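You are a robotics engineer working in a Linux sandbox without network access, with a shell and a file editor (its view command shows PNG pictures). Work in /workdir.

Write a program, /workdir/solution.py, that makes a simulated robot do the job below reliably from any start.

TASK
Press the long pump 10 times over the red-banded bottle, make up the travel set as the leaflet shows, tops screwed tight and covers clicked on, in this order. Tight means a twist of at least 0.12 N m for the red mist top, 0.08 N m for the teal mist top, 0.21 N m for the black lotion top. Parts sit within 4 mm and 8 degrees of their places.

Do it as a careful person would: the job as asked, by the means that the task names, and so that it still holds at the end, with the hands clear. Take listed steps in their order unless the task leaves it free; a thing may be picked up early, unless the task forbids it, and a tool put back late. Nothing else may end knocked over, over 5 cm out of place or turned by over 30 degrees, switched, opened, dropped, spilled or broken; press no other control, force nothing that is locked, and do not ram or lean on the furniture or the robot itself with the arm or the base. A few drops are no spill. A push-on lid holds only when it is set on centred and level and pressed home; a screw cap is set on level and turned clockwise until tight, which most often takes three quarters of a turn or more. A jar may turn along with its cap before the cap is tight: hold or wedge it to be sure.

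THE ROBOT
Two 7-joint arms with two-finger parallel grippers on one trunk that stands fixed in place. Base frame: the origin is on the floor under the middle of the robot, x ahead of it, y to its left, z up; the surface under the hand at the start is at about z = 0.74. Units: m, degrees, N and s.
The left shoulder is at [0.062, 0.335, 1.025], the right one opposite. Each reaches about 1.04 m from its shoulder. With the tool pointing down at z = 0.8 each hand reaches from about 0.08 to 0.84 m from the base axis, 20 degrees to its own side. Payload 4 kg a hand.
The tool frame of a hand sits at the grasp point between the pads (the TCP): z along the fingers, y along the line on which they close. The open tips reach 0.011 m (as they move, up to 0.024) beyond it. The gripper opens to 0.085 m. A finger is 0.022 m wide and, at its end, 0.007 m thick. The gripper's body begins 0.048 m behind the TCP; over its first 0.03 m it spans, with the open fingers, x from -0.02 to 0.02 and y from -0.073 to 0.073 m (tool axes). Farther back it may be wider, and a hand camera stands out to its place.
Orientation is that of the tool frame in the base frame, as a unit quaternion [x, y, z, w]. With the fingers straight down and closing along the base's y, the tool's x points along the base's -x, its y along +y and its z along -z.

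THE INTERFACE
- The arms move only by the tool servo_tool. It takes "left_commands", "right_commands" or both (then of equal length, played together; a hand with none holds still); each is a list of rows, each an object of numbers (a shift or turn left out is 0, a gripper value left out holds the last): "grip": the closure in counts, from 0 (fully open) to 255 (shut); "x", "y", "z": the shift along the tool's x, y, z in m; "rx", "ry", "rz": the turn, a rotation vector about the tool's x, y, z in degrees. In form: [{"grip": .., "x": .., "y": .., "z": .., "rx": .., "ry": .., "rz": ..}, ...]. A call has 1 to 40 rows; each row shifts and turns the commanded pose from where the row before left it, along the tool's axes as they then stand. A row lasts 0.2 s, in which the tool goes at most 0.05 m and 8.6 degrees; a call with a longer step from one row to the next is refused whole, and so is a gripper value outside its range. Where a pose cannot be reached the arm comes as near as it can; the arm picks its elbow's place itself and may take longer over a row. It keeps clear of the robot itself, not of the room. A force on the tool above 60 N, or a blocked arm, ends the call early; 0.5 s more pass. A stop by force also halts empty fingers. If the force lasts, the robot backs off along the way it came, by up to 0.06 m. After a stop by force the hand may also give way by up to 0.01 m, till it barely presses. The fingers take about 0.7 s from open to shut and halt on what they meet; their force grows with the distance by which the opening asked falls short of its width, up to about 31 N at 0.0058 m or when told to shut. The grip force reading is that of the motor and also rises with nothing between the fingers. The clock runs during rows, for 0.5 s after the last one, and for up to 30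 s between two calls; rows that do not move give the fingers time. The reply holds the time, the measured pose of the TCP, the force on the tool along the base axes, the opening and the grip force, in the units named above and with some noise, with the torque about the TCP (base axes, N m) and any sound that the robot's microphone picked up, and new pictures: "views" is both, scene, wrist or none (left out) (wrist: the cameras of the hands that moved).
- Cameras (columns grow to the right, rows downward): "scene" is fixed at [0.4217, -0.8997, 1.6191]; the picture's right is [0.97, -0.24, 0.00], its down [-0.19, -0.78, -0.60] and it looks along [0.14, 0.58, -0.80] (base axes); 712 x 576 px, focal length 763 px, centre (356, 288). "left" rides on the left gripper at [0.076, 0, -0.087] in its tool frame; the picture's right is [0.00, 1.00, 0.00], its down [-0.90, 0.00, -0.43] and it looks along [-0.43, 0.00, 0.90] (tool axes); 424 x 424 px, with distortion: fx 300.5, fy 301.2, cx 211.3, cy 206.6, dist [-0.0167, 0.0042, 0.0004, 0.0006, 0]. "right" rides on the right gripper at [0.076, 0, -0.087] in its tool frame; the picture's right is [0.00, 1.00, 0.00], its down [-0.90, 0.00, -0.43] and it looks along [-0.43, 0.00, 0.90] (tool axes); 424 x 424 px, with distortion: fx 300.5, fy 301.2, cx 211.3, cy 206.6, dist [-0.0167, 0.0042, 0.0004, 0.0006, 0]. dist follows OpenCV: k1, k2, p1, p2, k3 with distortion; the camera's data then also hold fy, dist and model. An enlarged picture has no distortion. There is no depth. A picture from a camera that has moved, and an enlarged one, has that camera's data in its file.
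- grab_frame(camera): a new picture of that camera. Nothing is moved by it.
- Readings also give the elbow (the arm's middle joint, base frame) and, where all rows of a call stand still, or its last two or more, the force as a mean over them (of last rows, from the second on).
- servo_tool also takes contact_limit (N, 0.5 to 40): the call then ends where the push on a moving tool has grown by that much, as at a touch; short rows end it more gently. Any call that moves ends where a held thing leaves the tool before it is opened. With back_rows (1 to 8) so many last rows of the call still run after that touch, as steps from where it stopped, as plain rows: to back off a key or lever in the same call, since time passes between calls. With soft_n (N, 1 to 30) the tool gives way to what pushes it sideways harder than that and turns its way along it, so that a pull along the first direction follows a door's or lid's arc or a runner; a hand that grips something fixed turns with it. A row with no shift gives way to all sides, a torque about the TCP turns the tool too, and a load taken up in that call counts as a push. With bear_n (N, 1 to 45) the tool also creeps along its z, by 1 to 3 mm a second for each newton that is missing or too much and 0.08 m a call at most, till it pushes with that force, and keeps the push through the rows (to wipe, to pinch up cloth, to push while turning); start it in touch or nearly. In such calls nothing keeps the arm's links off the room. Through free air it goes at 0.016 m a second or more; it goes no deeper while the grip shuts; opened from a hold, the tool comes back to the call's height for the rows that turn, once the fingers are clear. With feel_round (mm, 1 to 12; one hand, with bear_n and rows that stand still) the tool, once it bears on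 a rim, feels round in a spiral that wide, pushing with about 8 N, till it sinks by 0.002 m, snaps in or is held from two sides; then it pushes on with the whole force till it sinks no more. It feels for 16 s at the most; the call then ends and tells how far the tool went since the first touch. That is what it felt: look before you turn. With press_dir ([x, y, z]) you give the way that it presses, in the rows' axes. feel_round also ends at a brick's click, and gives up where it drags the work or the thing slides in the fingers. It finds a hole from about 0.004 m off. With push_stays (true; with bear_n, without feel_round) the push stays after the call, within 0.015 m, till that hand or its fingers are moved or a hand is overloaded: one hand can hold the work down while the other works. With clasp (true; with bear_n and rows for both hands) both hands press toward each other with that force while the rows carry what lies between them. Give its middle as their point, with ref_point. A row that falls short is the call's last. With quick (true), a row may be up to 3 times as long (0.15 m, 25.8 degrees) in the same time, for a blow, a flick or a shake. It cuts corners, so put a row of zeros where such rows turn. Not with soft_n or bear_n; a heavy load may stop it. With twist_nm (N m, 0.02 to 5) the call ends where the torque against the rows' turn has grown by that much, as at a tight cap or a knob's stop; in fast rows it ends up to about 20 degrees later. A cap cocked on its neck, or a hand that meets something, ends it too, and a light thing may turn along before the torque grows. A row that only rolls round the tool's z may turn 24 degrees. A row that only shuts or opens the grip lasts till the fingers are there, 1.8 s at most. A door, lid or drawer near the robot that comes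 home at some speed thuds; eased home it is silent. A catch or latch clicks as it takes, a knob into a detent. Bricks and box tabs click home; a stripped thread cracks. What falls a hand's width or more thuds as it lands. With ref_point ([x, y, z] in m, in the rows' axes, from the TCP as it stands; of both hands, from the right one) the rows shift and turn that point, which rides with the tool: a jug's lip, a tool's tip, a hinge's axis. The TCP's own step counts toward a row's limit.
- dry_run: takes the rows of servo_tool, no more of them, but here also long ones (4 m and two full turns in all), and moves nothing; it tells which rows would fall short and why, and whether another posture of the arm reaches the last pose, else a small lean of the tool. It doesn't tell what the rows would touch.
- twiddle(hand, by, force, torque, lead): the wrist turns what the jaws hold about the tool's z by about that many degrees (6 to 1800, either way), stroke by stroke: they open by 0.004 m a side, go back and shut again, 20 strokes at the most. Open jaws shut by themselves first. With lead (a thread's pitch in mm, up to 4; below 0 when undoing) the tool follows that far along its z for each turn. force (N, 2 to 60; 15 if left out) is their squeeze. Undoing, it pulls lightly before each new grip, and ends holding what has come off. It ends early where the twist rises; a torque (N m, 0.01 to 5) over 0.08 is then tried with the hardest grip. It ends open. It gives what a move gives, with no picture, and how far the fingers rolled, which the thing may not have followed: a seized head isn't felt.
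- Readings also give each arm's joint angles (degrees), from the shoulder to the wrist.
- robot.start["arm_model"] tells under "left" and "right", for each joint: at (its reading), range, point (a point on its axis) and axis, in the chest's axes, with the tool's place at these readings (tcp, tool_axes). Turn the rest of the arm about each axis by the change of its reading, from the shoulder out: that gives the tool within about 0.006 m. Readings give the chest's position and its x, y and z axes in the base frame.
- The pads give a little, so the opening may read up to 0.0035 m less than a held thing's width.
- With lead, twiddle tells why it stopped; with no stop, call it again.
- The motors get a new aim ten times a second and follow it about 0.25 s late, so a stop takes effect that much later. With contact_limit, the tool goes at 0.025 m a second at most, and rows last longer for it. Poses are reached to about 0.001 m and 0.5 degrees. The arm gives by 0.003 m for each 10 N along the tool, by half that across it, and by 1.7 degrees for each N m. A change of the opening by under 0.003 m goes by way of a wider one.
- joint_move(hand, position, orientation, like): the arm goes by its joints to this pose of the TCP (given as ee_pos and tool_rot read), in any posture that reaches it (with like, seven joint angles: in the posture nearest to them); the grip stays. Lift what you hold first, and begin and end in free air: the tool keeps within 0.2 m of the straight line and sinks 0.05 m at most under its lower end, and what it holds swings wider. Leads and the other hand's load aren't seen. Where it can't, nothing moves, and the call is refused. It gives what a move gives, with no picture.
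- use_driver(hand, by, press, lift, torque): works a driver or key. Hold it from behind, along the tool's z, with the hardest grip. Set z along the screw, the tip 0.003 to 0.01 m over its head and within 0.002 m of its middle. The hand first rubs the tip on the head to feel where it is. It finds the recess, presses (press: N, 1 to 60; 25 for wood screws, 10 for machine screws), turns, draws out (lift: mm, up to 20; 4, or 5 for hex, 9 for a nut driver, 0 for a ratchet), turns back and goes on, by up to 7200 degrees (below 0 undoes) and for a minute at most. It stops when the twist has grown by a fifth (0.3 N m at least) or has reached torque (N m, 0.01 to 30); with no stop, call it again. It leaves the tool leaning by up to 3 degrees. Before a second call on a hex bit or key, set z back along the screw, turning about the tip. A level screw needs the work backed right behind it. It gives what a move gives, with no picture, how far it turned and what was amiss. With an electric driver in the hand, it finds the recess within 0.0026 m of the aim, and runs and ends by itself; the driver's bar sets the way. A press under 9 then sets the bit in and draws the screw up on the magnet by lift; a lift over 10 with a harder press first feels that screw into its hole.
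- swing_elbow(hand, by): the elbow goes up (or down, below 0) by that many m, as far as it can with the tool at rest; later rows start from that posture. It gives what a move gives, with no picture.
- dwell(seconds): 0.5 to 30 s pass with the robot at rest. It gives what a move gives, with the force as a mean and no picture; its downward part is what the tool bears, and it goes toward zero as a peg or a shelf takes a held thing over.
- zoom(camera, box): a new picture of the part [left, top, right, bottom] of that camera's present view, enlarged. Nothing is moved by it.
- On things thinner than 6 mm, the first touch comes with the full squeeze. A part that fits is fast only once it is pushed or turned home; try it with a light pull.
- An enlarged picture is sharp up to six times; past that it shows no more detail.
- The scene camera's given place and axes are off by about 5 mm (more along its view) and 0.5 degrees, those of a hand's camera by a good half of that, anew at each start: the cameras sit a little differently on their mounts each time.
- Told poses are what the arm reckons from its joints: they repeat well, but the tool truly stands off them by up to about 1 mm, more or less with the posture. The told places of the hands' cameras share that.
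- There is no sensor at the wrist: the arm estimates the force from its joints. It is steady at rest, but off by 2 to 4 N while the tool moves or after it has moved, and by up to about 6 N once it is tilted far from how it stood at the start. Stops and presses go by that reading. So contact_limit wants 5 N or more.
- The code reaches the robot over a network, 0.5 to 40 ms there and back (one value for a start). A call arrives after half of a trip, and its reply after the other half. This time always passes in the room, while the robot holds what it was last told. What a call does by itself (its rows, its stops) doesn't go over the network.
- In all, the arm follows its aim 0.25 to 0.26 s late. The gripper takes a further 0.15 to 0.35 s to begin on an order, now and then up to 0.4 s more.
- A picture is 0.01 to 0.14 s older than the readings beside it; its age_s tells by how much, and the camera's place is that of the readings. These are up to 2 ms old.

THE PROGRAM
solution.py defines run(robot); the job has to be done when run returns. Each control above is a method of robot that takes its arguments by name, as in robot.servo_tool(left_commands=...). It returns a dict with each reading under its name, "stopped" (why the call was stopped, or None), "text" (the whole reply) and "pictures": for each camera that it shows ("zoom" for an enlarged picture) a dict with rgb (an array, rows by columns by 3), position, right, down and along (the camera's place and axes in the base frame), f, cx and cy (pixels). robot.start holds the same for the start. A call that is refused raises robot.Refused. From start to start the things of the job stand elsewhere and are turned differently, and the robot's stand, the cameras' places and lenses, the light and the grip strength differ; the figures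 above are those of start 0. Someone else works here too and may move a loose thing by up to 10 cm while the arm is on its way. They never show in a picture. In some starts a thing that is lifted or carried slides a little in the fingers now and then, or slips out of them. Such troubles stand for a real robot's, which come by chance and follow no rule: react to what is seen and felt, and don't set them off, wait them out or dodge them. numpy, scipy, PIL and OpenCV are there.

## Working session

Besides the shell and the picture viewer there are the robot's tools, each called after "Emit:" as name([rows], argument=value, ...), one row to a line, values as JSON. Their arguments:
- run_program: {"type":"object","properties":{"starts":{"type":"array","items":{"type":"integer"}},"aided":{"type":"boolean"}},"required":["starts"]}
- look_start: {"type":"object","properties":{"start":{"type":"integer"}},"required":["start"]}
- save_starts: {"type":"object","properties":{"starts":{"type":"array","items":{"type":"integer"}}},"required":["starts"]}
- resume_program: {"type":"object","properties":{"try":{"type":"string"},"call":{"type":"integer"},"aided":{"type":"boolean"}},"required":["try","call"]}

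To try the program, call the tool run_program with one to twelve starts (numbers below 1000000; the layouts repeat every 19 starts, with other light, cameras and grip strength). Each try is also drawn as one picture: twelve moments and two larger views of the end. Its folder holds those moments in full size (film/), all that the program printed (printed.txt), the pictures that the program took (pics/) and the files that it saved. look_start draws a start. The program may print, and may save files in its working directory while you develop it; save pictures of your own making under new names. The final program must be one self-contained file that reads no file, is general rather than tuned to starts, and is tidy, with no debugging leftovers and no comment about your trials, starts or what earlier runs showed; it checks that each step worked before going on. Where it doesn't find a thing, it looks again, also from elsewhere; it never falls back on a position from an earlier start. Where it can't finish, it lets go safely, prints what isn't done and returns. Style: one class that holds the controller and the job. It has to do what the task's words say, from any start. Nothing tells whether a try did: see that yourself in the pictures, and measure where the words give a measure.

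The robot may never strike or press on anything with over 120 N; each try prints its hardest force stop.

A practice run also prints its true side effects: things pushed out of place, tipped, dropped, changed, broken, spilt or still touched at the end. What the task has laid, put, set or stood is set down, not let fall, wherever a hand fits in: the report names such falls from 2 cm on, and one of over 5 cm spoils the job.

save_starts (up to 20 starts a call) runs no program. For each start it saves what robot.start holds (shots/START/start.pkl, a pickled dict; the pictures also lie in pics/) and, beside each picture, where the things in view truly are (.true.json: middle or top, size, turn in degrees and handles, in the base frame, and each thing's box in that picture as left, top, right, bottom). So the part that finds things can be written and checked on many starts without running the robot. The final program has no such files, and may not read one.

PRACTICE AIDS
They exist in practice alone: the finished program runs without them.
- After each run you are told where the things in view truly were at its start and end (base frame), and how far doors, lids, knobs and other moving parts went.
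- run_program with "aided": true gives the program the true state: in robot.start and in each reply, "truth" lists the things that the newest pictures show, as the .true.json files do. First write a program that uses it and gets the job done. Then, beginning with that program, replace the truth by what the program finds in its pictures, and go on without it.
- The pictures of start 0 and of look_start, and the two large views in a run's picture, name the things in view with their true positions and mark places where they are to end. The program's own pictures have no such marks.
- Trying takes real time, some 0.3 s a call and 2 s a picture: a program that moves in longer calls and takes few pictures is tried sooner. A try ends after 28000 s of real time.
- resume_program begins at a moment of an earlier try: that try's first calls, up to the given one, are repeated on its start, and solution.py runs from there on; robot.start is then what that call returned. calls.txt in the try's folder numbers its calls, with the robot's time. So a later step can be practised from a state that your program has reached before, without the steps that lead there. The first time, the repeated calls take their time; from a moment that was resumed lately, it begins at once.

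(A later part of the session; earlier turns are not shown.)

Emit:
run_program(starts=[0,1,2,3,4,5,6,7,8,9,10,11], aided=true)

```text
start 0: the program ran to its end; ended at 885 s after 650 calls; force stops 0; side effects: none; picture: runs/021_start0/film.png
truly, at the start (base frame, m): long pump middle [0.697, -0.552, 0.94], slid to -0.0 (shut 0.0, open 0.02); red-banded bottle middle [0.561, -0.416, 0.785], turned 106.0 degrees; bamboo caddy middle [0.522, -0.209, 0.755], turned -113.0 degrees; teal-banded bottle middle [0.558, -0.612, 0.785], turned -61.0 degrees; black-banded bottle middle [0.49, -0.431, 0.785], turned 143.0 degrees; balm jar middle [0.697, -0.321, 0.762], turned -174.0 degrees; red mist top middle [0.75, -0.197, 0.794], turned 175.0 degrees; red cover middle [0.631, -0.186, 0.754], turned -5.0 degrees; teal mist top middle [0.746, -0.245, 0.794], turned 175.0 degrees; teal cover middle [0.657, -0.123, 0.754], turned -5.0 degrees; black lotion top middle [0.755, -0.149, 0.793], turned 175.0 degrees; long-spouted pump top middle [0.704, -0.565, 0.829], turned -152.0 degrees; round sanitiser bottle middle [0.704, -0.565, 0.819], turned -152.0 degrees
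truly, at the end (base frame, m): long pump middle [0.698, -0.552, 0.94], slid to -0.0 (shut 0.0, open 0.02); red-banded bottle middle [0.399, -0.342, 0.791], turned 132.0 degrees; bamboo caddy middle [0.462, -0.304, 0.755], turned 31.0 degrees; teal-banded bottle middle [0.44, -0.318, 0.791], turned -77.0 degrees; black-banded bottle middle [0.48, -0.293, 0.791], turned 167.0 degrees; balm jar middle [0.697, -0.321, 0.762], turned -174.0 degrees; red mist top middle [0.399, -0.342, 0.799], turned -22.0 degrees; red cover middle [0.631, -0.186, 0.754], turned -5.0 degrees; teal mist top middle [0.44, -0.318, 0.799], turned -7.0 degrees; teal cover middle [0.657, -0.123, 0.754], turned -5.0 degrees; black lotion top middle [0.48, -0.293, 0.798], turned 57.0 degrees; black lotion pump middle [0.482, -0.288, 0.857], slid to -0.0 (shut 0.0, open 0.006); teal mist button middle [0.44, -0.318, 0.857], slid to -0.0 (shut 0.0, open 0.005); red mist button middle [0.399, -0.342, 0.857], slid to -0.0 (shut 0.0, open 0.005); drying stand middle [0.75, -0.198, 0.78], turned -95.0 degrees; blue arcade button middle [0.57, -0.025, 0.754], turned 0.0 degrees
truly, parts that move: long pump slides from 0 (shut) to 20 (open) mm: -0 at the start, -0 to 20 on the way, -0 at the end; teal mist button slides from 0 (shut) to 5 (open) mm: -0 at the start, -0 to -0 on the way, -0 at the end; red mist button slides from 0 (shut) to 5 (open) mm: -0 at the start, -0 to -0 on the way, -0 at the end; black lotion pump slides from 0 (shut) to 6 (open) mm: -0 at the start, -0 to 1.1 on the way, -0 at the end
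turning the lotion spout: the spout of the lotion top does not stay in line
turning the lotion spout: the spout of the lotion top does not stay in line
turning the lotion spout: the spout of the lotion top does not stay in line
turning the lotion spout: the spout of the lotion top does not stay in line
turning the lotion spout: the fingers met something on their way to the black top
turning the lotion spout: the spout of the lotion top does not stay in line
Not done: turning the lotion spout, the red cover, the teal cover, the jar

start 1: the program ran to its end; ended at 506 s after 361 calls; force stops 0; side effects: set red is still touched; set red/cap is still touched; picture: runs/021_start1/film.png
truly, at the start (base frame, m): long pump middle [0.685, -0.608, 0.94], slid to -0.0 (shut 0.0, open 0.02); red-banded bottle middle [0.459, -0.363, 0.785], turned -103.0 degrees; bamboo caddy middle [0.65, -0.434, 0.755], turned 153.0 degrees; teal-banded bottle middle [0.409, -0.696, 0.785], turned 130.0 degrees; black-banded bottle middle [0.512, -0.671, 0.785], turned -158.0 degrees; balm jar middle [0.719, -0.11, 0.762], turned -166.0 degrees; red mist top middle [0.662, -0.257, 0.794], turned 174.0 degrees; red cover middle [0.543, -0.244, 0.754], turned -6.0 degrees; teal mist top middle [0.657, -0.304, 0.794], turned 174.0 degrees; teal cover middle [0.569, -0.181, 0.754], turned -6.0 degrees; black lotion top middle [0.667, -0.209, 0.793], turned 174.0 degrees; teal mist button middle [0.657, -0.304, 0.851], slid to -0.0 (shut 0.0, open 0.005); blue arcade button middle [0.52, -0.075, 0.754], turned 0.0 degrees; red arcade button middle [0.52, -0.015, 0.754], turned 0.0 degrees; red mist button middle [0.662, -0.257, 0.851], slid to -0.0 (shut 0.0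, open 0.005); long-spouted pump top middle [0.692, -0.62, 0.829], turned -149.0 degrees
truly, at the end (base frame, m): long pump middle [0.686, -0.608, 0.94], slid to -0.0 (shut 0.0, open 0.02); red-banded bottle middle [0.555, -0.421, 0.792], turned -105.0 degrees; bamboo caddy middle [0.491, -0.458, 0.755], turned -150.0 degrees; teal-banded bottle middle [0.515, -0.445, 0.791], turned 118.0 degrees; black-banded bottle middle [0.471, -0.469, 0.791], turned -158.0 degrees; balm jar middle [0.719, -0.11, 0.762], turned -166.0 degrees; red mist top middle [0.555, -0.421, 0.799], turned -19.0 degrees; red cover middle [0.543, -0.244, 0.754], turned -6.0 degrees; teal mist top middle [0.657, -0.304, 0.794], turned 174.0 degrees; teal cover middle [0.569, -0.181, 0.754], turned -6.0 degrees; black lotion top middle [0.667, -0.209, 0.793], turned 174.0 degrees; red mist button middle [0.555, -0.421, 0.857], slid to -0.0 (shut 0.0, open 0.005); teal mist button middle [0.657, -0.304, 0.851], slid to -0.0 (shut 0.0, open 0.005); drying stand middle [0.662, -0.257, 0.78], turned -96.0 degrees; black lotion pump middle [0.662, -0.208, 0.851], slid to -0.0 (shut 0.0, open 0.006); long-spouted pump top middle [0.693, -0.62, 0.829], turned -149.0 degrees
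truly, parts that move: long pump slides from 0 (shut) to 20 (open) mm: -0 at the start, -0 to 20 on the way, -0 at the end; teal mist button slides from 0 (shut) to 5 (open) mm: -0 at the start, -0 to -0 on the way, -0 at the end; red mist button slides from 0 (shut) to 5 (open) mm: -0 at the start, -0 to -0 on the way, -0 at the end; black lotion pump slides from 0 (shut) to 6 (open) mm: -0 at the start, -0 to -0 on the way, -0 at the end
tightening the red top: the red top does not get tight
tightening the red top: the red top does not get tight
tightening the red top: the red top does not get tight
tightening the red top: the red top does not get tight
tightening the red top: the red top does not get tight
tightening the red top: the red top does not get tight
Not done: tightening the red top, setting on the teal top, tightening the teal top, setting on the black top, tightening the black top, taking the left hand away, turning the lotion spout, the red cover, the teal cover, the jar

start 2: the program ran to its end; ended at 550 s after 391 calls; force stops 0; side effects: set red is still touched; set red/cap is still touched; picture: runs/021_start2/film.png
truly, at the start (base frame, m): long pump middle [0.684, -0.553, 0.94], slid to -0.0 (shut 0.0, open 0.02); red-banded bottle middle [0.51, -0.68, 0.785], turned -37.0 degrees; bamboo caddy middle [0.514, -0.453, 0.755], turned -71.0 degrees; teal-banded bottle middle [0.655, -0.399, 0.785], turned 55.0 degrees; black-banded bottle middle [0.509, -0.194, 0.785], turned 45.0 degrees; balm jar middle [0.732, -0.438, 0.762], turned 174.0 degrees; red mist top middle [0.679, -0.193, 0.794], turned 179.0 degrees; red cover middle [0.559, -0.19, 0.754], turned -1.0 degrees; teal mist top middle [0.678,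 -0.241, 0.794], turned 179.0 degrees; teal cover middle [0.581, -0.125, 0.754], turned -1.0 degrees; black lotion top middle [0.68, -0.145, 0.793], turned 179.0 degrees; black lotion pump middle [0.675, -0.145, 0.851], slid to -0.0 (shut 0.0, open 0.006); red mist button middle [0.679, -0.193, 0.851], slid to -0.0 (shut 0.0, open 0.005); red arcade button middle [0.52, -0.015, 0.754], turned 0.0 degrees; blue arcade button middle [0.52, -0.075, 0.754], turned 0.0 degrees; red arcade button middle [0.58, -0.015, 0.754], turned 0.0 degrees
truly, at the end (base frame, m): long pump middle [0.685, -0.553, 0.94], slid to -0.0 (shut 0.0, open 0.02); red-banded bottle middle [0.556, -0.424, 0.791], turned -45.0 degrees; bamboo caddy middle [0.491, -0.461, 0.755], turned -151.0 degrees; teal-banded bottle middle [0.515, -0.448, 0.791], turned 53.0 degrees; black-banded bottle middle [0.473, -0.471, 0.791], turned 45.0 degrees; balm jar middle [0.732, -0.438, 0.762], turned 174.0 degrees; red mist top middle [0.556, -0.424, 0.799], turned -30.0 degrees; red cover middle [0.559, -0.19, 0.754], turned -1.0 degrees; teal mist top middle [0.678, -0.241, 0.793], turned 179.0 degrees; teal cover middle [0.581, -0.125, 0.754], turned -1.0 degrees; black lotion top middle [0.68, -0.145, 0.793], turned 179.0 degrees; red mist button middle [0.556, -0.424, 0.857], slid to -0.0 (shut 0.0, open 0.005); long-spouted pump top middle [0.688, -0.567, 0.829], turned -170.0 degrees; round sanitiser bottle middle [0.688, -0.567, 0.819], turned -170.0 degrees; teal mist button middle [0.678, -0.241, 0.851], slid to -0.0 (shut 0.0, open 0.005); drying stand middle [0.679, -0.193, 0.78], turned -91.0 degrees
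truly, parts that move: long pump slides from 0 (shut) to 20 (open) mm: -0 at the start, -0 to 20 on the way, -0 at the end; black lotion pump slides from 0 (shut) to 6 (open) mm: -0 at the start, -0 to -0 on the way, -0 at the end; red mist button slides from 0 (shut) to 5 (open) mm: -0 at the start, -0 to -0 on the way, -0 at the end; teal mist button slides from 0 (shut) to 5 (open) mm: -0 at the start, -0 to -0 on the way, -0 at the end
the red bottle: the red bottle slipped out of the fingers
the red bottle: the red bottle has been moved
tightening the red top: the red top does not get tight
tightening the red top: the red top does not get tight
tightening the red top: the red top does not get tight
tightening the red top: the red top does not get tight
tightening the red top: the red top does not get tight
tightening the red top: the red top does not get tight
Not done: tightening the red top, setting on the teal top, tightening the teal top, setting on the black top, tightening the black top, taking the left hand away, turning the lotion spout, the red cover, the teal cover, the jar

start 3: the program ran to its end; ended at 746 s after 500 calls; force stops 0; side effects: none; picture: runs/021_start3/film.png
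truly, at the start (base frame, m): long pump middle [0.791, -0.545, 0.94], slid to -0.0 (shut 0.0, open 0.02); red-banded bottle middle [0.478, -0.535, 0.785], turned -136.0 degrees; bamboo caddy middle [0.612, -0.342, 0.755], turned -97.0 degrees; teal-banded bottle middle [0.464, -0.384, 0.785], turned 33.0 degrees; black-banded bottle middle [0.66, -0.548, 0.785], turned 119.0 degrees; balm jar middle [0.574, -0.562, 0.762], turned -30.0 degrees; red mist top middle [0.724, -0.175, 0.794], turned 179.0 degrees; red cover middle [0.604, -0.172, 0.754], turned -1.0 degrees; teal mist top middle [0.723, -0.223, 0.794], turned 179.0 degrees; teal cover middle [0.626, -0.108, 0.754], turned -1.0 degrees; black lotion top middle [0.725, -0.127, 0.793], turned 179.0 degrees; black lotion pump middle [0.72, -0.127, 0.851], slid to -0.0 (shut 0.0, open 0.006); blue arcade button middle [0.57, -0.025, 0.754], turned 0.0 degrees; red arcade button middle [0.57, 0.035, 0.754], turned 0.0 degrees; red mist button middle [0.724, -0.175, 0.851], slid to -0.0 (shut 0.0, open 0.005); yellow arcade button middle [0.63, -0.025, 0.754], turned 0.0 degrees
truly, at the end (base frame, m): long pump middle [0.791, -0.545, 0.94], slid to -0.0 (shut 0.0, open 0.02); red-banded bottle middle [0.655, -0.352, 0.791], turned -79.0 degrees; bamboo caddy middle [0.597, -0.399, 0.755], turned -142.0 degrees; teal-banded bottle middle [0.618, -0.381, 0.791], turned 18.0 degrees; black-banded bottle middle [0.579, -0.412, 0.791], turned -82.0 degrees; balm jar middle [0.539, -0.444, 0.768], turned -30.0 degrees; red mist top middle [0.655, -0.352, 0.801], turned -30.0 degrees; red cover middle [0.655, -0.352, 0.855], turned -2.0 degrees; teal mist top middle [0.618, -0.381, 0.799], turned -19.0 degrees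; teal cover middle [0.618, -0.381, 0.853], turned -1.0 degrees; black lotion top middle [0.579, -0.412, 0.798], turned -140.0 degrees; black lotion pump middle [0.575, -0.415, 0.857], slid to -0.0 (shut 0.0, open 0.006); teal mist button middle [0.618, -0.381, 0.857], slid to -0.0 (shut 0.0, open 0.005); red mist button middle [0.655, -0.352, 0.859], slid to -0.0 (shut 0.0, open 0.005); long-spouted pump top middle [0.804, -0.552, 0.829], turned -119.0 degrees; round sanitiser bottle middle [0.804, -0.552, 0.819], turned -119.0 degrees
truly, parts that move: long pump slides from 0 (shut) to 20 (open) mm: -0 at the start, -0 to 20 on the way, -0 at the end; black lotion pump slides from 0 (shut) to 6 (open) mm: -0 at the start, -0 to -0 on the way, -0 at the end; red mist button slides from 0 (shut) to 5 (open) mm: -0 at the start, -0 to -0 on the way, -0 at the end; teal mist button slides from 0 (shut) to 5 (open) mm: -0 at the start, -0 to -0 on the way, -0 at the end
The travel set is made up.

start 4: the program ran to its end; ended at 701 s after 491 calls; force stops 0; side effects: spilled 3 ml or g; set black is still touched; picture: runs/021_start4/film.png
truly, at the start (base frame, m): long pump middle [0.773, -0.634, 0.94], slid to -0.0 (shut 0.0, open 0.02); red-banded bottle middle [0.666, -0.559, 0.785], turned -178.0 degrees; bamboo caddy middle [0.58, -0.372, 0.755], turned -141.0 degrees; teal-banded bottle middle [0.588, -0.581, 0.785], turned 97.0 degrees; black-banded bottle middle [0.803, -0.462, 0.785], turned -35.0 degrees; balm jar middle [0.784, -0.334, 0.762], turned 177.0 degrees; red mist top middle [0.75, -0.187, 0.794], turned -176.0 degrees; red cover middle [0.63, -0.196, 0.754], turned 4.0 degrees; teal mist top middle [0.753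, -0.235, 0.794], turned -176.0 degrees; teal cover middle [0.646, -0.129, 0.754], turned 4.0 degrees; black lotion top middle [0.747, -0.139, 0.793], turned -176.0 degrees
truly, at the end (base frame, m): long pump middle [0.774, -0.635, 0.94], slid to -0.0 (shut 0.0, open 0.02); red-banded bottle middle [0.651, -0.345, 0.791], turned 169.0 degrees; bamboo caddy middle [0.588, -0.386, 0.755], turned -146.0 degrees; teal-banded bottle middle [0.61, -0.373, 0.791], turned 88.0 degrees; black-banded bottle middle [0.573, -0.399, 0.792], turned -36.0 degrees; balm jar middle [0.784, -0.334, 0.762], turned 177.0 degrees; red mist top middle [0.651, -0.345, 0.799], turned -31.0 degrees; red cover middle [0.63, -0.196, 0.754], turned 4.0 degrees; teal mist top middle [0.61, -0.373, 0.799], turned 14.0 degrees; teal cover middle [0.646, -0.129, 0.754], turned 4.0 degrees; black lotion top middle [0.573, -0.398, 0.798], turned 56.0 degrees; black lotion pump middle [0.576, -0.394, 0.857], slid to -0.0 (shut 0.0, open 0.006); teal mist button middle [0.61, -0.373, 0.857], slid to -0.0 (shut 0.0, open 0.005); red mist button middle [0.651, -0.345, 0.857], slid to -0.0 (shut 0.0, open 0.005); drying stand middle [0.75, -0.187, 0.78], turned -86.0 degrees; blue arcade button middle [0.62, -0.075, 0.754], turned 0.0 degrees
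truly, parts that move: long pump slides from 0 (shut) to 20 (open) mm: -0 at the start, -0 to 20 on the way, -0 at the end; teal mist button slides from 0 (shut) to 5 (open) mm: -0 at the start, -0 to -0 on the way, -0 at the end; red mist button slides from 0 (shut) to 5 (open) mm: -0 at the start, -0 to -0 on the way, -0 at the end; black lotion pump slides from 0 (shut) to 6 (open) mm: -0 at the start, -0 to 1.9 on the way, -0 at the end
tightening the black top: the black top slipped out of the fingers
tightening the black top: the fingers met something on their way to the black top
tightening the black top: the fingers met something on their way to the black top
tightening the black top: the fingers met something on their way to the black top
tightening the black top: the fingers met something on their way to the black top
tightening the black top: the fingers met something on their way to the black top
Not done: tightening the black top, taking the left hand away, turning the lotion spout, the red cover, the teal cover, the jar

start 5: the program ran to its end; ended at 982 s after 726 calls; force stops 0; side effects: none; picture: runs/021_start5/film.png
truly, at the start (base frame, m): long pump middle [0.645, -0.552, 0.94], slid to -0.0 (shut 0.0, open 0.02); red-banded bottle middle [0.454, -0.372, 0.785], turned -16.0 degrees; bamboo caddy middle [0.613, -0.394, 0.755], turned -178.0 degrees; teal-banded bottle middle [0.378, -0.336, 0.785], turned 157.0 degrees; black-banded bottle middle [0.309, -0.534, 0.785], turned 4.0 degrees; balm jar middle [0.538, -0.568, 0.762], turned -5.0 degrees; red mist top middle [0.569, -0.24, 0.794], turned 172.0 degrees; red cover middle [0.45, -0.224, 0.754], turned -8.0 degrees; teal mist top middle [0.562, -0.287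, 0.794], turned 172.0 degrees; teal cover middle [0.479, -0.162, 0.754], turned -8.0 degrees; black lotion top middle [0.575, -0.192, 0.793], turned 172.0 degrees; long-spouted pump top middle [0.645, -0.567, 0.829], turned -179.0 degrees; teal mist button middle [0.562, -0.287, 0.851], slid to -0.0 (shut 0.0, open 0.005); red mist button middle [0.569, -0.24, 0.851], slid to -0.0 (shut 0.0, open 0.005); round sanitiser bottle middle [0.645, -0.567, 0.819], turned -179.0 degrees; black lotion pump middle [0.57, -0.192, 0.851], slid to -0.0 (shut 0.0, open 0.006)
truly, at the end (base frame, m): long pump middle [0.646, -0.553, 0.94], slid to -0.0 (shut 0.0, open 0.02); red-banded bottle middle [0.401, -0.495, 0.791], turned -42.0 degrees; bamboo caddy middle [0.466, -0.458, 0.755], turned 31.0 degrees; teal-banded bottle middle [0.445, -0.471, 0.791], turned 156.0 degrees; black-banded bottle middle [0.483, -0.446, 0.791], turned -10.0 degrees; balm jar middle [0.528, -0.419, 0.768], turned -105.0 degrees; red mist top middle [0.401, -0.495, 0.799], turned -48.0 degrees; red cover middle [0.401, -0.495, 0.853], turned -8.0 degrees; teal mist top middle [0.445, -0.471, 0.799], turned -16.0 degrees; teal cover middle [0.445, -0.471, 0.853], turned 18.0 degrees; black lotion top middle [0.483, -0.446, 0.798], turned 34.0 degrees; black lotion pump middle [0.488, -0.443, 0.857], slid to -0.0 (shut 0.0, open 0.006); teal mist button middle [0.445, -0.471, 0.857], slid to -0.0 (shut 0.0, open 0.005); red mist button middle [0.401, -0.495, 0.857], slid to -0.0 (shut 0.0, open 0.005); long-spouted pump top middle [0.646, -0.567, 0.829], turned -179.0 degrees; round sanitiser bottle middle [0.646, -0.567, 0.819], turned -179.0 degrees
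truly, parts that move: long pump slides from 0 (shut) to 20 (open) mm: -0 at the start, -0 to 20 on the way, -0 at the end; teal mist button slides from 0 (shut) to 5 (open) mm: -0 at the start, -0 to -0 on the way, -0 at the end; red mist button slides from 0 (shut) to 5 (open) mm: -0 at the start, -0 to -0 on the way, -0 at the end; black lotion pump slides from 0 (shut) to 6 (open) mm: -0 at the start, -0 to -0 on the way, -0 at the end
turning the lotion spout: the spout of the lotion top does not stay in line
turning the lotion spout: the spout of the lotion top does not stay in line
turning the lotion spout: the spout of the lotion top does not stay in line
turning the lotion spout: the spout of the lotion top does not stay in line
turning the lotion spout: the spout of the lotion top does not stay in line
The travel set is made up.

start 6: the program ran to its end; ended at 932 s after 643 calls; force stops 0; side effects: none; picture: runs/021_start6/film.png
truly, at the start (base frame, m): long pump middle [0.741, -0.533, 0.94], slid to -0.0 (shut 0.0, open 0.02); red-banded bottle middle [0.486, -0.503, 0.785], turned -96.0 degrees; bamboo caddy middle [0.487, -0.347, 0.755], turned 120.0 degrees; teal-banded bottle middle [0.672, -0.459, 0.785], turned 108.0 degrees; black-banded bottle middle [0.758, -0.406, 0.785], turned -21.0 degrees; balm jar middle [0.734, -0.693, 0.762], turned 160.0 degrees; red mist top middle [0.729, -0.251, 0.794], turned 168.0 degrees; red cover middle [0.612, -0.227, 0.754], turned -12.0 degrees; teal mist top middle [0.72, -0.298, 0.794], turned 168.0 degrees; teal cover middle [0.644, -0.168, 0.754], turned -12.0 degrees; black lotion top middle [0.739, -0.204, 0.793], turned 168.0 degrees; red arcade button middle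 [0.57, -0.015, 0.754], turned 0.0 degrees; blue arcade button middle [0.57, -0.075, 0.754], turned 0.0 degrees; red arcade button middle [0.63, -0.015, 0.754], turned 0.0 degrees; yellow arcade button middle [0.63, -0.075, 0.754], turned 0.0 degrees
truly, at the end (base frame, m): long pump middle [0.742, -0.533, 0.94], slid to -0.0 (shut 0.0, open 0.02); red-banded bottle middle [0.378, -0.385, 0.791], turned -133.0 degrees; bamboo caddy middle [0.443, -0.345, 0.755], turned 33.0 degrees; teal-banded bottle middle [0.42, -0.36, 0.791], turned 84.0 degrees; black-banded bottle middle [0.46, -0.332, 0.791], turned 17.0 degrees; balm jar middle [0.505, -0.306, 0.768], turned 90.0 degrees; red mist top middle [0.378, -0.385, 0.799], turned -48.0 degrees; red cover middle [0.378, -0.385, 0.853], turned -39.0 degrees; teal mist top middle [0.42, -0.36, 0.799], turned -5.0 degrees; teal cover middle [0.42, -0.36, 0.853], turned -12.0 degrees; black lotion top middle [0.46, -0.332, 0.798], turned 63.0 degrees; black lotion pump middle [0.463, -0.328, 0.857], slid to -0.0 (shut 0.0, open 0.006); teal mist button middle [0.42, -0.36, 0.857], slid to -0.0 (shut 0.0, open 0.005); red mist button middle [0.378, -0.385, 0.857], slid to -0.0 (shut 0.0, open 0.005); drying stand middle [0.729, -0.252, 0.78], turned -102.0 degrees; blue arcade button middle [0.57, -0.075, 0.754], turned 0.0 degrees
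truly, parts that move: long pump slides from 0 (shut) to 20 (open) mm: -0 at the start, -0 to 20 on the way, -0 at the end; teal mist button slides from 0 (shut) to 5 (open) mm: -0 at the start, -0 to -0 on the way, -0 at the end; red mist button slides from 0 (shut) to 5 (open) mm: -0 at the start, -0 to -0 on the way, -0 at the end; black lotion pump slides from 0 (shut) to 6 (open) mm: -0 at the start, -0 to -0 on the way, -0 at the end
the red bottle: the red bottle did not go in
setting on the black top: the black top did not go in
turning the lotion spout: the spout of the lotion top does not stay in line
turning the lotion spout: the spout of the lotion top does not stay in line
The travel set is made up.

start 7: the program ran to its end; ended at 725 s after 474 calls; force stops 0; side effects: none; picture: runs/021_start7/film.png
truly, at the start (base frame, m): long pump middle [0.732, -0.672, 0.94], slid to -0.0 (shut 0.0, open 0.02); red-banded bottle middle [0.471, -0.539, 0.785], turned 139.0 degrees; bamboo caddy middle [0.613, -0.447, 0.755], turned -89.0 degrees; teal-banded bottle middle [0.527, -0.559, 0.785], turned -79.0 degrees; black-banded bottle middle [0.609, -0.613, 0.785], turned -122.0 degrees; balm jar middle [0.721, -0.527, 0.762], turned -161.0 degrees; red mist top middle [0.722, -0.308, 0.794], turned 175.0 degrees; red cover middle [0.603, -0.297, 0.754], turned -5.0 degrees; teal mist top middle [0.718, -0.355, 0.794], turned 175.0 degrees; teal cover middle [0.629, -0.234, 0.754], turned -5.0 degrees; black lotion top middle [0.727, -0.26, 0.793], turned 175.0 degrees; red arcade button middle [0.57, -0.065, 0.754], turned 0.0 degrees; blue arcade button middle [0.57, -0.125, 0.754], turned 0.0 degrees; red arcade button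 middle [0.63, -0.065, 0.754], turned 0.0 degrees; yellow arcade button middle [0.63, -0.125, 0.754], turned 0.0 degrees
truly, at the end (base frame, m): long pump middle [0.732, -0.672, 0.94], slid to -0.0 (shut 0.0, open 0.02); red-banded bottle middle [0.57, -0.406, 0.791], turned 130.0 degrees; bamboo caddy middle [0.504, -0.444, 0.755], turned -150.0 degrees; teal-banded bottle middle [0.528, -0.429, 0.791], turned -83.0 degrees; black-banded bottle middle [0.484, -0.454, 0.791], turned 50.0 degrees; balm jar middle [0.441, -0.481, 0.768], turned -151.0 degrees; red mist top middle [0.57, -0.406, 0.799], turned -32.0 degrees; red cover middle [0.57, -0.406, 0.853], turned -5.0 degrees; teal mist top middle [0.528, -0.429, 0.799], turned -13.0 degrees; teal cover middle [0.528, -0.429, 0.853], turned -6.0 degrees; black lotion top middle [0.484, -0.454, 0.798], turned -150.0 degrees; black lotion pump middle [0.479, -0.457, 0.857], slid to -0.0 (shut 0.0, open 0.006); teal mist button middle [0.528, -0.429, 0.857], slid to -0.0 (shut 0.0, open 0.005); red mist button middle [0.57, -0.406, 0.857], slid to -0.0 (shut 0.0, open 0.005); arcade stick case middle [0.655, 0.125, 0.787], turned -90.0 degrees; long-spouted pump top middle [0.735, -0.686, 0.829], turned -169.0 degrees
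truly, parts that move: long pump slides from 0 (shut) to 20 (open) mm: -0 at the start, -0 to 20 on the way, -0 at the end; teal mist button slides from 0 (shut) to 5 (open) mm: -0 at the start, -0 to -0 on the way, -0 at the end; red mist button slides from 0 (shut) to 5 (open) mm: -0 at the start, -0 to -0 on the way, -0 at the end; black lotion pump slides from 0 (shut) to 6 (open) mm: -0 at the start, -0 to -0 on the way, -0 at the end
The travel set is made up.

start 8: the program ran to its end; ended at 699 s after 474 calls; force stops 0; side effects: none; picture: runs/021_start8/film.png
truly, at the start (base frame, m): long pump middle [0.759, -0.52, 0.94], slid to -0.0 (shut 0.0, open 0.02); red-banded bottle middle [0.54, -0.412, 0.785], turned -156.0 degrees; bamboo caddy middle [0.611, -0.325, 0.755], turned -91.0 degrees; teal-banded bottle middle [0.774, -0.286, 0.785], turned -105.0 degrees; black-banded bottle middle [0.478, -0.245, 0.785], turned -72.0 degrees; balm jar middle [0.719, -0.352, 0.762], turned -167.0 degrees; red mist top middle [0.71, -0.164, 0.794], turned -179.0 degrees; red cover middle [0.59, -0.165, 0.754], turned 1.0 degrees; teal mist top middle [0.711, -0.212, 0.794], turned -179.0 degrees; teal cover middle [0.609, -0.1, 0.754], turned 1.0 degrees; black lotion top middle [0.71, -0.116, 0.793], turned -179.0 degrees; blue arcade button middle [0.57, -0.025, 0.754], turned 0.0 degrees; red arcade button middle [0.57, 0.035, 0.754], turned 0.0 degrees; black lotion pump middle [0.704, -0.116, 0.851], slid to -0.0 (shut 0.0, open 0.006); yellow arcade button middle [0.63, -0.025, 0.754], turned 0.0 degrees; red arcade button middle [0.63, 0.035, 0.754], turned 0.0 degrees
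truly, at the end (base frame, m): long pump middle [0.76, -0.52, 0.94], slid to -0.0 (shut 0.0, open 0.02); red-banded bottle middle [0.608, -0.293, 0.791], turned -162.0 degrees; bamboo caddy middle [0.551, -0.34, 0.755], turned -142.0 degrees; teal-banded bottle middle [0.572, -0.323, 0.791], turned -48.0 degrees; black-banded bottle middle [0.534, -0.354, 0.791], turned -111.0 degrees; balm jar middle [0.492, -0.385, 0.768], turned -167.0 degrees; red mist top middle [0.608, -0.293, 0.799], turned -26.0 degrees; red cover middle [0.608, -0.293, 0.853], turned 0.0 degrees; teal mist top middle [0.572, -0.323, 0.799], turned -2.0 degrees; teal cover middle [0.572, -0.323, 0.853], turned 0.0 degrees; black lotion top middle [0.534, -0.354, 0.798], turned -141.0 degrees; black lotion pump middle [0.53, -0.357, 0.857], slid to -0.0 (shut 0.0, open 0.006); teal mist button middle [0.572, -0.323, 0.857], slid to -0.0 (shut 0.0, open 0.005); red mist button middle [0.608, -0.293, 0.857], slid to -0.0 (shut 0.0, open 0.005); long-spouted pump top middle [0.771, -0.529, 0.829], turned -133.0 degrees; arcade stick case middle [0.655, 0.225, 0.787], turned -90.0 degrees
truly, parts that move: long pump slides from 0 (shut) to 20 (open) mm: -0 at the start, -0 to 20 on the way, -0 at the end; black lotion pump slides from 0 (shut) to 6 (open) mm: -0 at the start, -0 to -0 on the way, -0 at the end; teal mist button slides from 0 (shut) to 5 (open) mm: -0 at the start, -0 to -0 on the way, -0 at the end; red mist button slides from 0 (shut) to 5 (open) mm: -0 at the start, -0 to -0 on the way, -0 at the end
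The travel set is made up.

start 9: the program ran to its end; ended at 1010 s after 726 calls; force stops 0; side effects: none; picture: runs/021_start9/film.png
truly, at the start (base frame, m): long pump middle [0.682, -0.54, 0.94], slid to -0.0 (shut 0.0, open 0.02); red-banded bottle middle [0.669, -0.656, 0.785], turned 36.0 degrees; bamboo caddy middle [0.695, -0.35, 0.755], turned -3.0 degrees; teal-banded bottle middle [0.565, -0.487, 0.785], turned -168.0 degrees; black-banded bottle middle [0.524, -0.407, 0.785], turned 89.0 degrees; balm jar middle [0.478, -0.558, 0.762], turned 89.0 degrees; red mist top middle [0.677, -0.188, 0.794], turned -169.0 degrees; red cover middle [0.559, -0.212, 0.754], turned 11.0 degrees; teal mist top middle [0.686, -0.235, 0.794], turned -169.0 degrees; teal cover middle [0.566, -0.144, 0.754], turned 11.0 degrees; black lotion top middle [0.667, -0.141, 0.793], turned -169.0 degrees; black lotion pump middle [0.662, -0.142, 0.851], slid to -0.0 (shut 0.0, open 0.006); long-spouted pump top middle [0.691, -0.551, 0.829], turned -143.0 degrees; red mist button middle [0.677, -0.188, 0.851], slid to -0.0 (shut 0.0, open 0.005); blue arcade button middle [0.57, -0.025, 0.754], turned 0.0 degrees; teal mist button middle [0.686, -0.235, 0.851], slid to -0.0 (shut 0.0, open 0.005)
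truly, at the end (base frame, m): long pump middle [0.683, -0.54, 0.94], slid to -0.0 (shut 0.0, open 0.02); red-banded bottle middle [0.364, -0.366, 0.791], turned -16.0 degrees; bamboo caddy middle [0.424, -0.322, 0.755], turned 35.0 degrees; teal-banded bottle middle [0.4, -0.337, 0.791], turned -163.0 degrees; black-banded bottle middle [0.441, -0.308, 0.791], turned 112.0 degrees; balm jar middle [0.485, -0.279, 0.768], turned 89.0 degrees; red mist top middle [0.364, -0.366, 0.799], turned -42.0 degrees; red cover middle [0.364, -0.366, 0.853], turned 11.0 degrees; teal mist top middle [0.4, -0.337, 0.799], turned 20.0 degrees; teal cover middle [0.4, -0.337, 0.853], turned 12.0 degrees; black lotion top middle [0.441, -0.308, 0.798], turned 69.0 degrees; black lotion pump middle [0.442, -0.303, 0.857], slid to -0.0 (shut 0.0, open 0.006); teal mist button middle [0.4, -0.337, 0.857], slid to -0.0 (shut 0.0, open 0.005); red mist button middle [0.364, -0.366, 0.857], slid to -0.0 (shut 0.0, open 0.005); drying stand middle [0.677, -0.188, 0.78], turned -79.0 degrees; blue arcade button middle [0.57, -0.025, 0.754], turned 0.0 degrees
truly, parts that move: long pump slides from 0 (shut) to 20 (open) mm: -0 at the start, -0 to 20 on the way, -0 at the end; black lotion pump slides from 0 (shut) to 6 (open) mm: -0 at the start, -0 to 0.9 on the way, -0 at the end; red mist button slides from 0 (shut) to 5 (open) mm: -0 at the start, -0 to -0 on the way, -0 at the end; teal mist button slides from 0 (shut) to 5 (open) mm: -0 at the start, -0 to -0 on the way, -0 at the end
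setting on the red top: the red top did not go in
turning the lotion spout: the spout of the lotion top does not stay in line
turning the lotion spout: the spout of the lotion top does not stay in line
turning the lotion spout: the fingers met something on their way to the black top
turning the lotion spout: the spout of the lotion top does not stay in line
turning the lotion spout: the spout of the lotion top does not stay in line
The travel set is made up.

start 10: the program ran to its end; ended at 595 s after 409 calls; force stops 0; side effects: set red is still touched; set red/cap is still touched; picture: runs/021_start10/film.png
truly, at the start (base frame, m): long pump middle [0.743, -0.581, 0.94], slid to -0.0 (shut 0.0, open 0.02); red-banded bottle middle [0.753, -0.369, 0.785], turned -172.0 degrees; bamboo caddy middle [0.612, -0.376, 0.755], turned -84.0 degrees; teal-banded bottle middle [0.502, -0.37, 0.785], turned -124.0 degrees; black-banded bottle middle [0.702, -0.393, 0.785], turned -94.0 degrees; balm jar middle [0.509, -0.455, 0.762], turned -21.0 degrees; red mist top middle [0.701, -0.135, 0.794], turned -174.0 degrees; red cover middle [0.582, -0.147, 0.754], turned 6.0 degrees; teal mist top middle [0.706, -0.183, 0.794], turned -174.0 degrees; teal cover middle [0.595, -0.08, 0.754], turned 6.0 degrees; black lotion top middle [0.697, -0.087, 0.793], turned -174.0 degrees
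truly, at the end (base frame, m): long pump middle [0.744, -0.581, 0.94], slid to -0.0 (shut 0.0, open 0.02); red-banded bottle middle [0.361, -0.338, 0.792], turned -165.0 degrees; bamboo caddy middle [0.427, -0.301, 0.755], turned 30.0 degrees; teal-banded bottle middle [0.404, -0.316, 0.791], turned -118.0 degrees; black-banded bottle middle [0.446, -0.291, 0.791], turned -94.0 degrees; balm jar middle [0.509, -0.455, 0.762], turned -21.0 degrees; red mist top middle [0.361, -0.338, 0.799], turned -25.0 degrees; red cover middle [0.582, -0.147, 0.754], turned 6.0 degrees; teal mist top middle [0.706, -0.183, 0.794], turned -174.0 degrees; teal cover middle [0.595, -0.08, 0.754], turned 6.0 degrees; black lotion top middle [0.696, -0.087, 0.793], turned -174.0 degrees; red mist button middle [0.36, -0.339, 0.857], slid to -0.0 (shut 0.0, open 0.005); blue arcade button middle [0.57, -0.025, 0.754], turned 0.0 degrees; teal mist button middle [0.706, -0.183, 0.851], slid to -0.0 (shut 0.0, open 0.005); drying stand middle [0.701, -0.135, 0.78], turned -84.0 degrees; yellow arcade button middle [0.63, -0.025, 0.754], turned 0.0 degrees
truly, parts that move: long pump slides from 0 (shut) to 20 (open) mm: -0 at the start, -0 to 20 on the way, -0 at the end; teal mist button slides from 0 (shut) to 5 (open) mm: -0 at the start, -0 to -0 on the way, -0 at the end; red mist button slides from 0 (shut) to 5 (open) mm: -0 at the start, -0 to -0 on the way, -0 at the end; black lotion pump slides from 0 (shut) to 6 (open) mm: -0 at the start, -0 to -0 on the way, -0 at the end
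setting on the red top: the red top did not go in
tightening the red top: the red top does not get tight
tightening the red top: the red top does not get tight
tightening the red top: the red top does not get tight
tightening the red top: the red top does not get tight
tightening the red top: the red top does not get tight
tightening the red top: the red top does not get tight
Not done: tightening the red top, setting on the teal top, tightening the teal top, setting on the black top, tightening the black top, taking the left hand away, turning the lotion spout, the red cover, the teal cover, the jar

start 11: the program ran to its end; ended at 875 s after 614 calls; force stops 0; side effects: none; picture: runs/021_start11/film.png
truly, at the start (base frame, m): long pump middle [0.751, -0.557, 0.94], slid to -0.0 (shut 0.0, open 0.02); red-banded bottle middle [0.613, -0.443, 0.785], turned 20.0 degrees; bamboo caddy middle [0.452, -0.343, 0.755], turned 160.0 degrees; teal-banded bottle middle [0.535, -0.582, 0.785], turned 11.0 degrees; black-banded bottle middle [0.789, -0.373, 0.785], turned 62.0 degrees; balm jar middle [0.512, -0.113, 0.762], turned 0.0 degrees; red mist top middle [0.721, -0.197, 0.794], turned 177.0 degrees; red cover middle [0.601, -0.19, 0.754], turned -3.0 degrees; teal mist top middle [0.718, -0.244, 0.794], turned 177.0 degrees; teal cover middle [0.625, -0.126, 0.754], turned -3.0 degrees; black lotion top middle [0.724, -0.149, 0.793], turned 177.0 degrees; black lotion pump middle [0.718, -0.148, 0.851], slid to -0.0 (shut 0.0, open 0.006); blue arcade button middle [0.57, -0.025, 0.754], turned 0.0 degrees; red mist button middle [0.721, -0.197, 0.851], slid to -0.0 (shut 0.0, open 0.005); red arcade button middle [0.57, 0.035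, 0.754], turned 0.0 degrees; yellow arcade button middle [0.63, -0.025, 0.754], turned 0.0 degrees
truly, at the end (base frame, m): long pump middle [0.752, -0.557, 0.94], slid to -0.0 (shut 0.0, open 0.02); red-banded bottle middle [0.383, -0.354, 0.791], turned 27.0 degrees; bamboo caddy middle [0.447, -0.314, 0.755], turned 33.0 degrees; teal-banded bottle middle [0.423, -0.329, 0.791], turned -14.0 degrees; black-banded bottle middle [0.464, -0.302, 0.791], turned 93.0 degrees; balm jar middle [0.512, -0.113, 0.762], turned 0.0 degrees; red mist top middle [0.383, -0.354, 0.799], turned -19.0 degrees; red cover middle [0.601, -0.19, 0.754], turned -3.0 degrees; teal mist top middle [0.423, -0.329, 0.799], turned -21.0 degrees; teal cover middle [0.625, -0.126, 0.754], turned -3.0 degrees; black lotion top middle [0.464, -0.302, 0.798], turned 67.0 degrees; black lotion pump middle [0.467, -0.297, 0.857], slid to -0.0 (shut 0.0, open 0.006); teal mist button middle [0.423, -0.329, 0.857], slid to -0.0 (shut 0.0, open 0.005); red mist button middle [0.383, -0.354, 0.857], slid to -0.0 (shut 0.0, open 0.005); drying stand middle [0.721, -0.197, 0.78], turned -93.0 degrees; blue arcade button middle [0.57, -0.025, 0.754], turned 0.0 degrees
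truly, parts that move: long pump slides from 0 (shut) to 20 (open) mm: -0 at the start, -0 to 20 on the way, -0 at the end; black lotion pump slides from 0 (shut) to 6 (open) mm: -0 at the start, -0 to 1.3 on the way, -0 at the end; red mist button slides from 0 (shut) to 5 (open) mm: -0 at the start, -0 to -0 on the way, -0 at the end; teal mist button slides from 0 (shut) to 5 (open) mm: -0 at the start, -0 to -0 on the way, -0 at the end
placing the caddy: the caddy has been moved
turning the lotion spout: the fingers met something on their way to the black top
turning the lotion spout: the fingers met something on their way to the black top
turning the lotion spout: the spout of the lotion top does not stay in line
turning the lotion spout: the spout of the lotion top does not stay in line
turning the lotion spout: the fingers met something on their way to the black top
turning the lotion spout: the fingers met something on their way to the black top
Not done: turning the lotion spout, the red cover, the teal cover, the jar
```

```bash
cd /workdir && for s in 0 1 2 3 4 5 6 7 8 9 10 11; do echo -n "s$s: "; grep -E 'wound|tightening the' runs/021_start$s/log.txt | grep -v '!!!' | awk '/==/{printf " |%s",$5} /wound/{printf " %s:%s", $4,$6}' | cut -c1-330; echo; done; grep -h -E 'IN HAND' runs/021_start*/log.txt | wc -l; grep -E 'IN HAND' runs/021_start*/log.txt | sed 's/runs.021_start//; s/.log.txt: *~ IN HAND//' | cut -c1-110 | head -40
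```

```text
s0:  |red 528:0.43 540:0.74 552:1.01 |teal 528:0.44 539:0.55 550:0.75 563:0.47 575:0.41 586:1.11 599:0.96 |black 528:0.80 540:0.96 551:0.91 570:0.15

s1:  |red 528:-0.32 540:-0.06 551:0.15 563:0.20 575:0.48 587:0.29 599:0.60 611:0.08 623:0.11 635:0.33 647:0.21 659:0.53 671:0.43 683:0.26 695:0.37 707:0.07 719:0.56 730:0.35 742:0.31 754:0.54 766:0.24 778:0.68 790:0.27 802:0.30 814:0.54 826:0.25 838:0.71 850:0.45 862:0.09 874:0.42 886:0.07 898:0.62 909:0.07 921:0.17 933:0.32 945:-0.

s2:  |red 528:0.05 540:0.18 550:0.74 563:0.22 575:0.33 587:0.46 599:0.22 611:0.67 623:0.05 635:0.24 647:0.37 659:0.14 671:0.49 683:0.30 695:0.30 707:0.41 719:0.10 730:0.56 743:0.05 755:0.15 766:0.31 779:0.22 790:0.79 803:0.16 815:0.32 827:0.51 839:0.23 851:0.77 863:0.41 875:0.29 887:0.51 899:0.11 910:0.77 922:0.37 935:0.23 946:0.55 

s3:  |red 528:0.82 540:0.83 552:0.91 |teal 528:0.85 540:1.00 551:1.43 |black 528:1.39 540:1.54 551:1.41 751:0.82

s4:  |red 528:0.17 540:0.39 551:0.51 563:0.48 575:0.24 588:-0.07 599:0.81 611:0.46 623:0.52 635:0.24 647:0.63 659:0.28 671:0.52 683:0.53 695:0.19 707:0.62 719:0.44 730:0.30 743:0.47 755:0.37 766:0.44 779:0.25 790:0.41 802:0.60 815:0.27 827:0.81 838:0.61 851:0.63 863:0.98 |teal 528:0.06 540:0.20 551:0.47 564:0.24 575:0.57 587:0.44 60

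s5:  |red 528:0.17 540:0.54 552:0.79 563:0.92 |teal 528:0.33 539:0.47 551:0.95 563:1.19 |black 528:0.84 539:0.98 551:0.46 562:1.07 580:-0.03

s6:  |red 528:0.44 539:0.57 550:0.81 563:0.37 575:0.60 587:0.38 598:0.76 611:0.63 623:0.30 635:0.71 647:0.36 659:0.70 671:0.56 683:0.61 694:0.79 707:0.48 719:0.96 |teal 528:0.09 540:0.29 551:0.55 563:0.90 575:0.58 587:0.50 599:0.78 611:0.37 623:0.84 |black 528:0.34 539:0.53 550:0.86 563:0.75 575:0.80 579:0.10

s7:  |red 528:0.54 540:0.67 551:1.27 |teal 528:0.59 539:0.69 551:1.03 |black 527:1.06 539:1.07 550:0.97 750:0.09

s8:  |red 528:0.55 539:0.77 550:1.18 |teal 528:0.34 539:0.42 550:0.79 562:1.16 |black 528:0.46 540:0.51 552:0.14 564:0.24 576:0.28 588:0.17 600:0.36 612:0.31 624:0.38 636:0.25 648:0.24 660:0.50 672:0.38 684:0.29 696:0.59 707:0.93 720:0.74 761:0.14

s9:  |red 528:0.38 540:0.33 551:0.40 563:1.07 575:0.59 587:0.54 599:0.77 |teal 528:0.35 540:0.08 551:0.39 564:0.86 575:1.00 |black 528:0.33 540:0.15 551:0.55 563:0.76 576:0.32 587:0.82 599:1.26

s10:  |red 528:-0.42 539:-0.29 551:0.08 563:-0.08 575:0.21 587:-0.27 599:0.00 611:0.10 623:-0.41 635:0.12 647:-0.28 659:-0.21 671:0.06 683:-0.23 695:0.04 707:-0.41 719:-0.38 731:0.20 743:-0.10 754:-0.01 766:-0.04 779:-0.21 790:-0.11 803:-0.34 815:0.18 827:-0.40 839:-0.34 850:-0.11 863:-0.21 874:0.25 886:-0.15 899:-0.35 910:-0.12 922:

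s11:  |red 528:0.05 540:0.21 551:0.82 563:0.80 575:0.74 |teal 527:0.00 539:0.13 551:0.78 563:0.45 575:0.22 586:0.81 599:0.55 611:0.45 623:0.45 635:0.73 647:0.35 658:0.76 671:0.56 683:0.05 694:0.74 707:0.38 718:0.91 730:0.50 742:0.44 753:0.94 |black 527:0.40 539:0.47 551:0.62 562:0.57 574:0.77 586:1.03

24
0 bamboo caddy [-0.7 -0.5 10.8] [0.467, -0.3, 0.76] yaw 29.0 tilt 3
0 bamboo caddy [-0.4 -0.7 -0.4] [0.468, -0.3, 0.755] yaw 30.0 tilt 0
0 teal mist top [-3.1 -0.4  0.3] [0.441, -0.317, 0.799] yaw -6.0 tilt 1
1 red-banded bottle [ 1.5  0.5 -0.4] [0.484, -0.388, 0.866] yaw -105.0 tilt 3
1 red mist top [-3.1  1.2  0.3] [0.554, -0.421, 0.799] yaw -20.0 tilt 0
10 red mist top [-1.1 -0.4 -3.3] [0.36, -0.338, 0.818] yaw 155.0 tilt 1
11 black lotion top [-0.3 -2.2  0.9] [0.47, -0.309, 0.799] yaw 44.0 tilt 5
2 red-banded bottle [28.3 44.7 85.2] [0.629, -0.473, 0.785] yaw -45.0 tilt 0
2 red mist top [-3.1  0.7 -0.1] [0.556, -0.424, 0.799] yaw -32.0 tilt 0
2 red mist top [-3.7 -0.1 -0.1] [0.556, -0.424, 0.799] yaw -32.0 tilt 0
3 bamboo caddy [-0.3  0.9  2.9] [0.591, -0.401, 0.755] yaw -142.0 tilt 0
3 red mist top [ 0.1 -0.5 -4.5] [0.651, -0.353, 0.821] yaw 163.0 tilt 0
3 black lotion top [ 1.6 -2.6  0.3] [0.581, -0.412, 0.799] yaw -136.0 tilt 1
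4 red mist top [3.  0.4 0. ] [0.649, -0.334, 0.799] yaw -8.0 tilt 0
4 teal mist top [ 3.1 -0.  -0. ] [0.611, -0.364, 0.799] yaw 11.0 tilt 0
4 teal mist top [-3.1 -0.2 -0.7] [0.61, -0.365, 0.8] yaw 10.0 tilt 1
4 black lotion top [ 1.2 -2.9 -0. ] [0.572, -0.393, 0.799] yaw 52.0 tilt 4
4 black lotion top [ 1.6 -0.7 -0.3] [0.573, -0.393, 0.8] yaw 48.0 tilt 9
4 black lotion top [ 4.   3.4 -0.7] [0.575, -0.395, 0.801] yaw 47.0 tilt 12
4 black lotion top [6.  2.4 0.7] [0.571, -0.402, 0.802] yaw 47.0 tilt 16
4 black lotion top [ 0.7 -0.5 -0.9] [0.57, -0.406, 0.803] yaw 48.0 tilt 19
5 teal-banded bottle [ 0.7  0.6 15. ] [0.378, -0.336, 0.786] yaw 166.0 tilt 1
5 black-banded bottle [-0.7 -0.5 14.4] [0.31, -0.534, 0.785] yaw 11.0 tilt 0
9 black lotion top [ 1.9 -2.2 -0.4] [0.451, -0.328, 0.799] yaw 28.0 tilt 5
```

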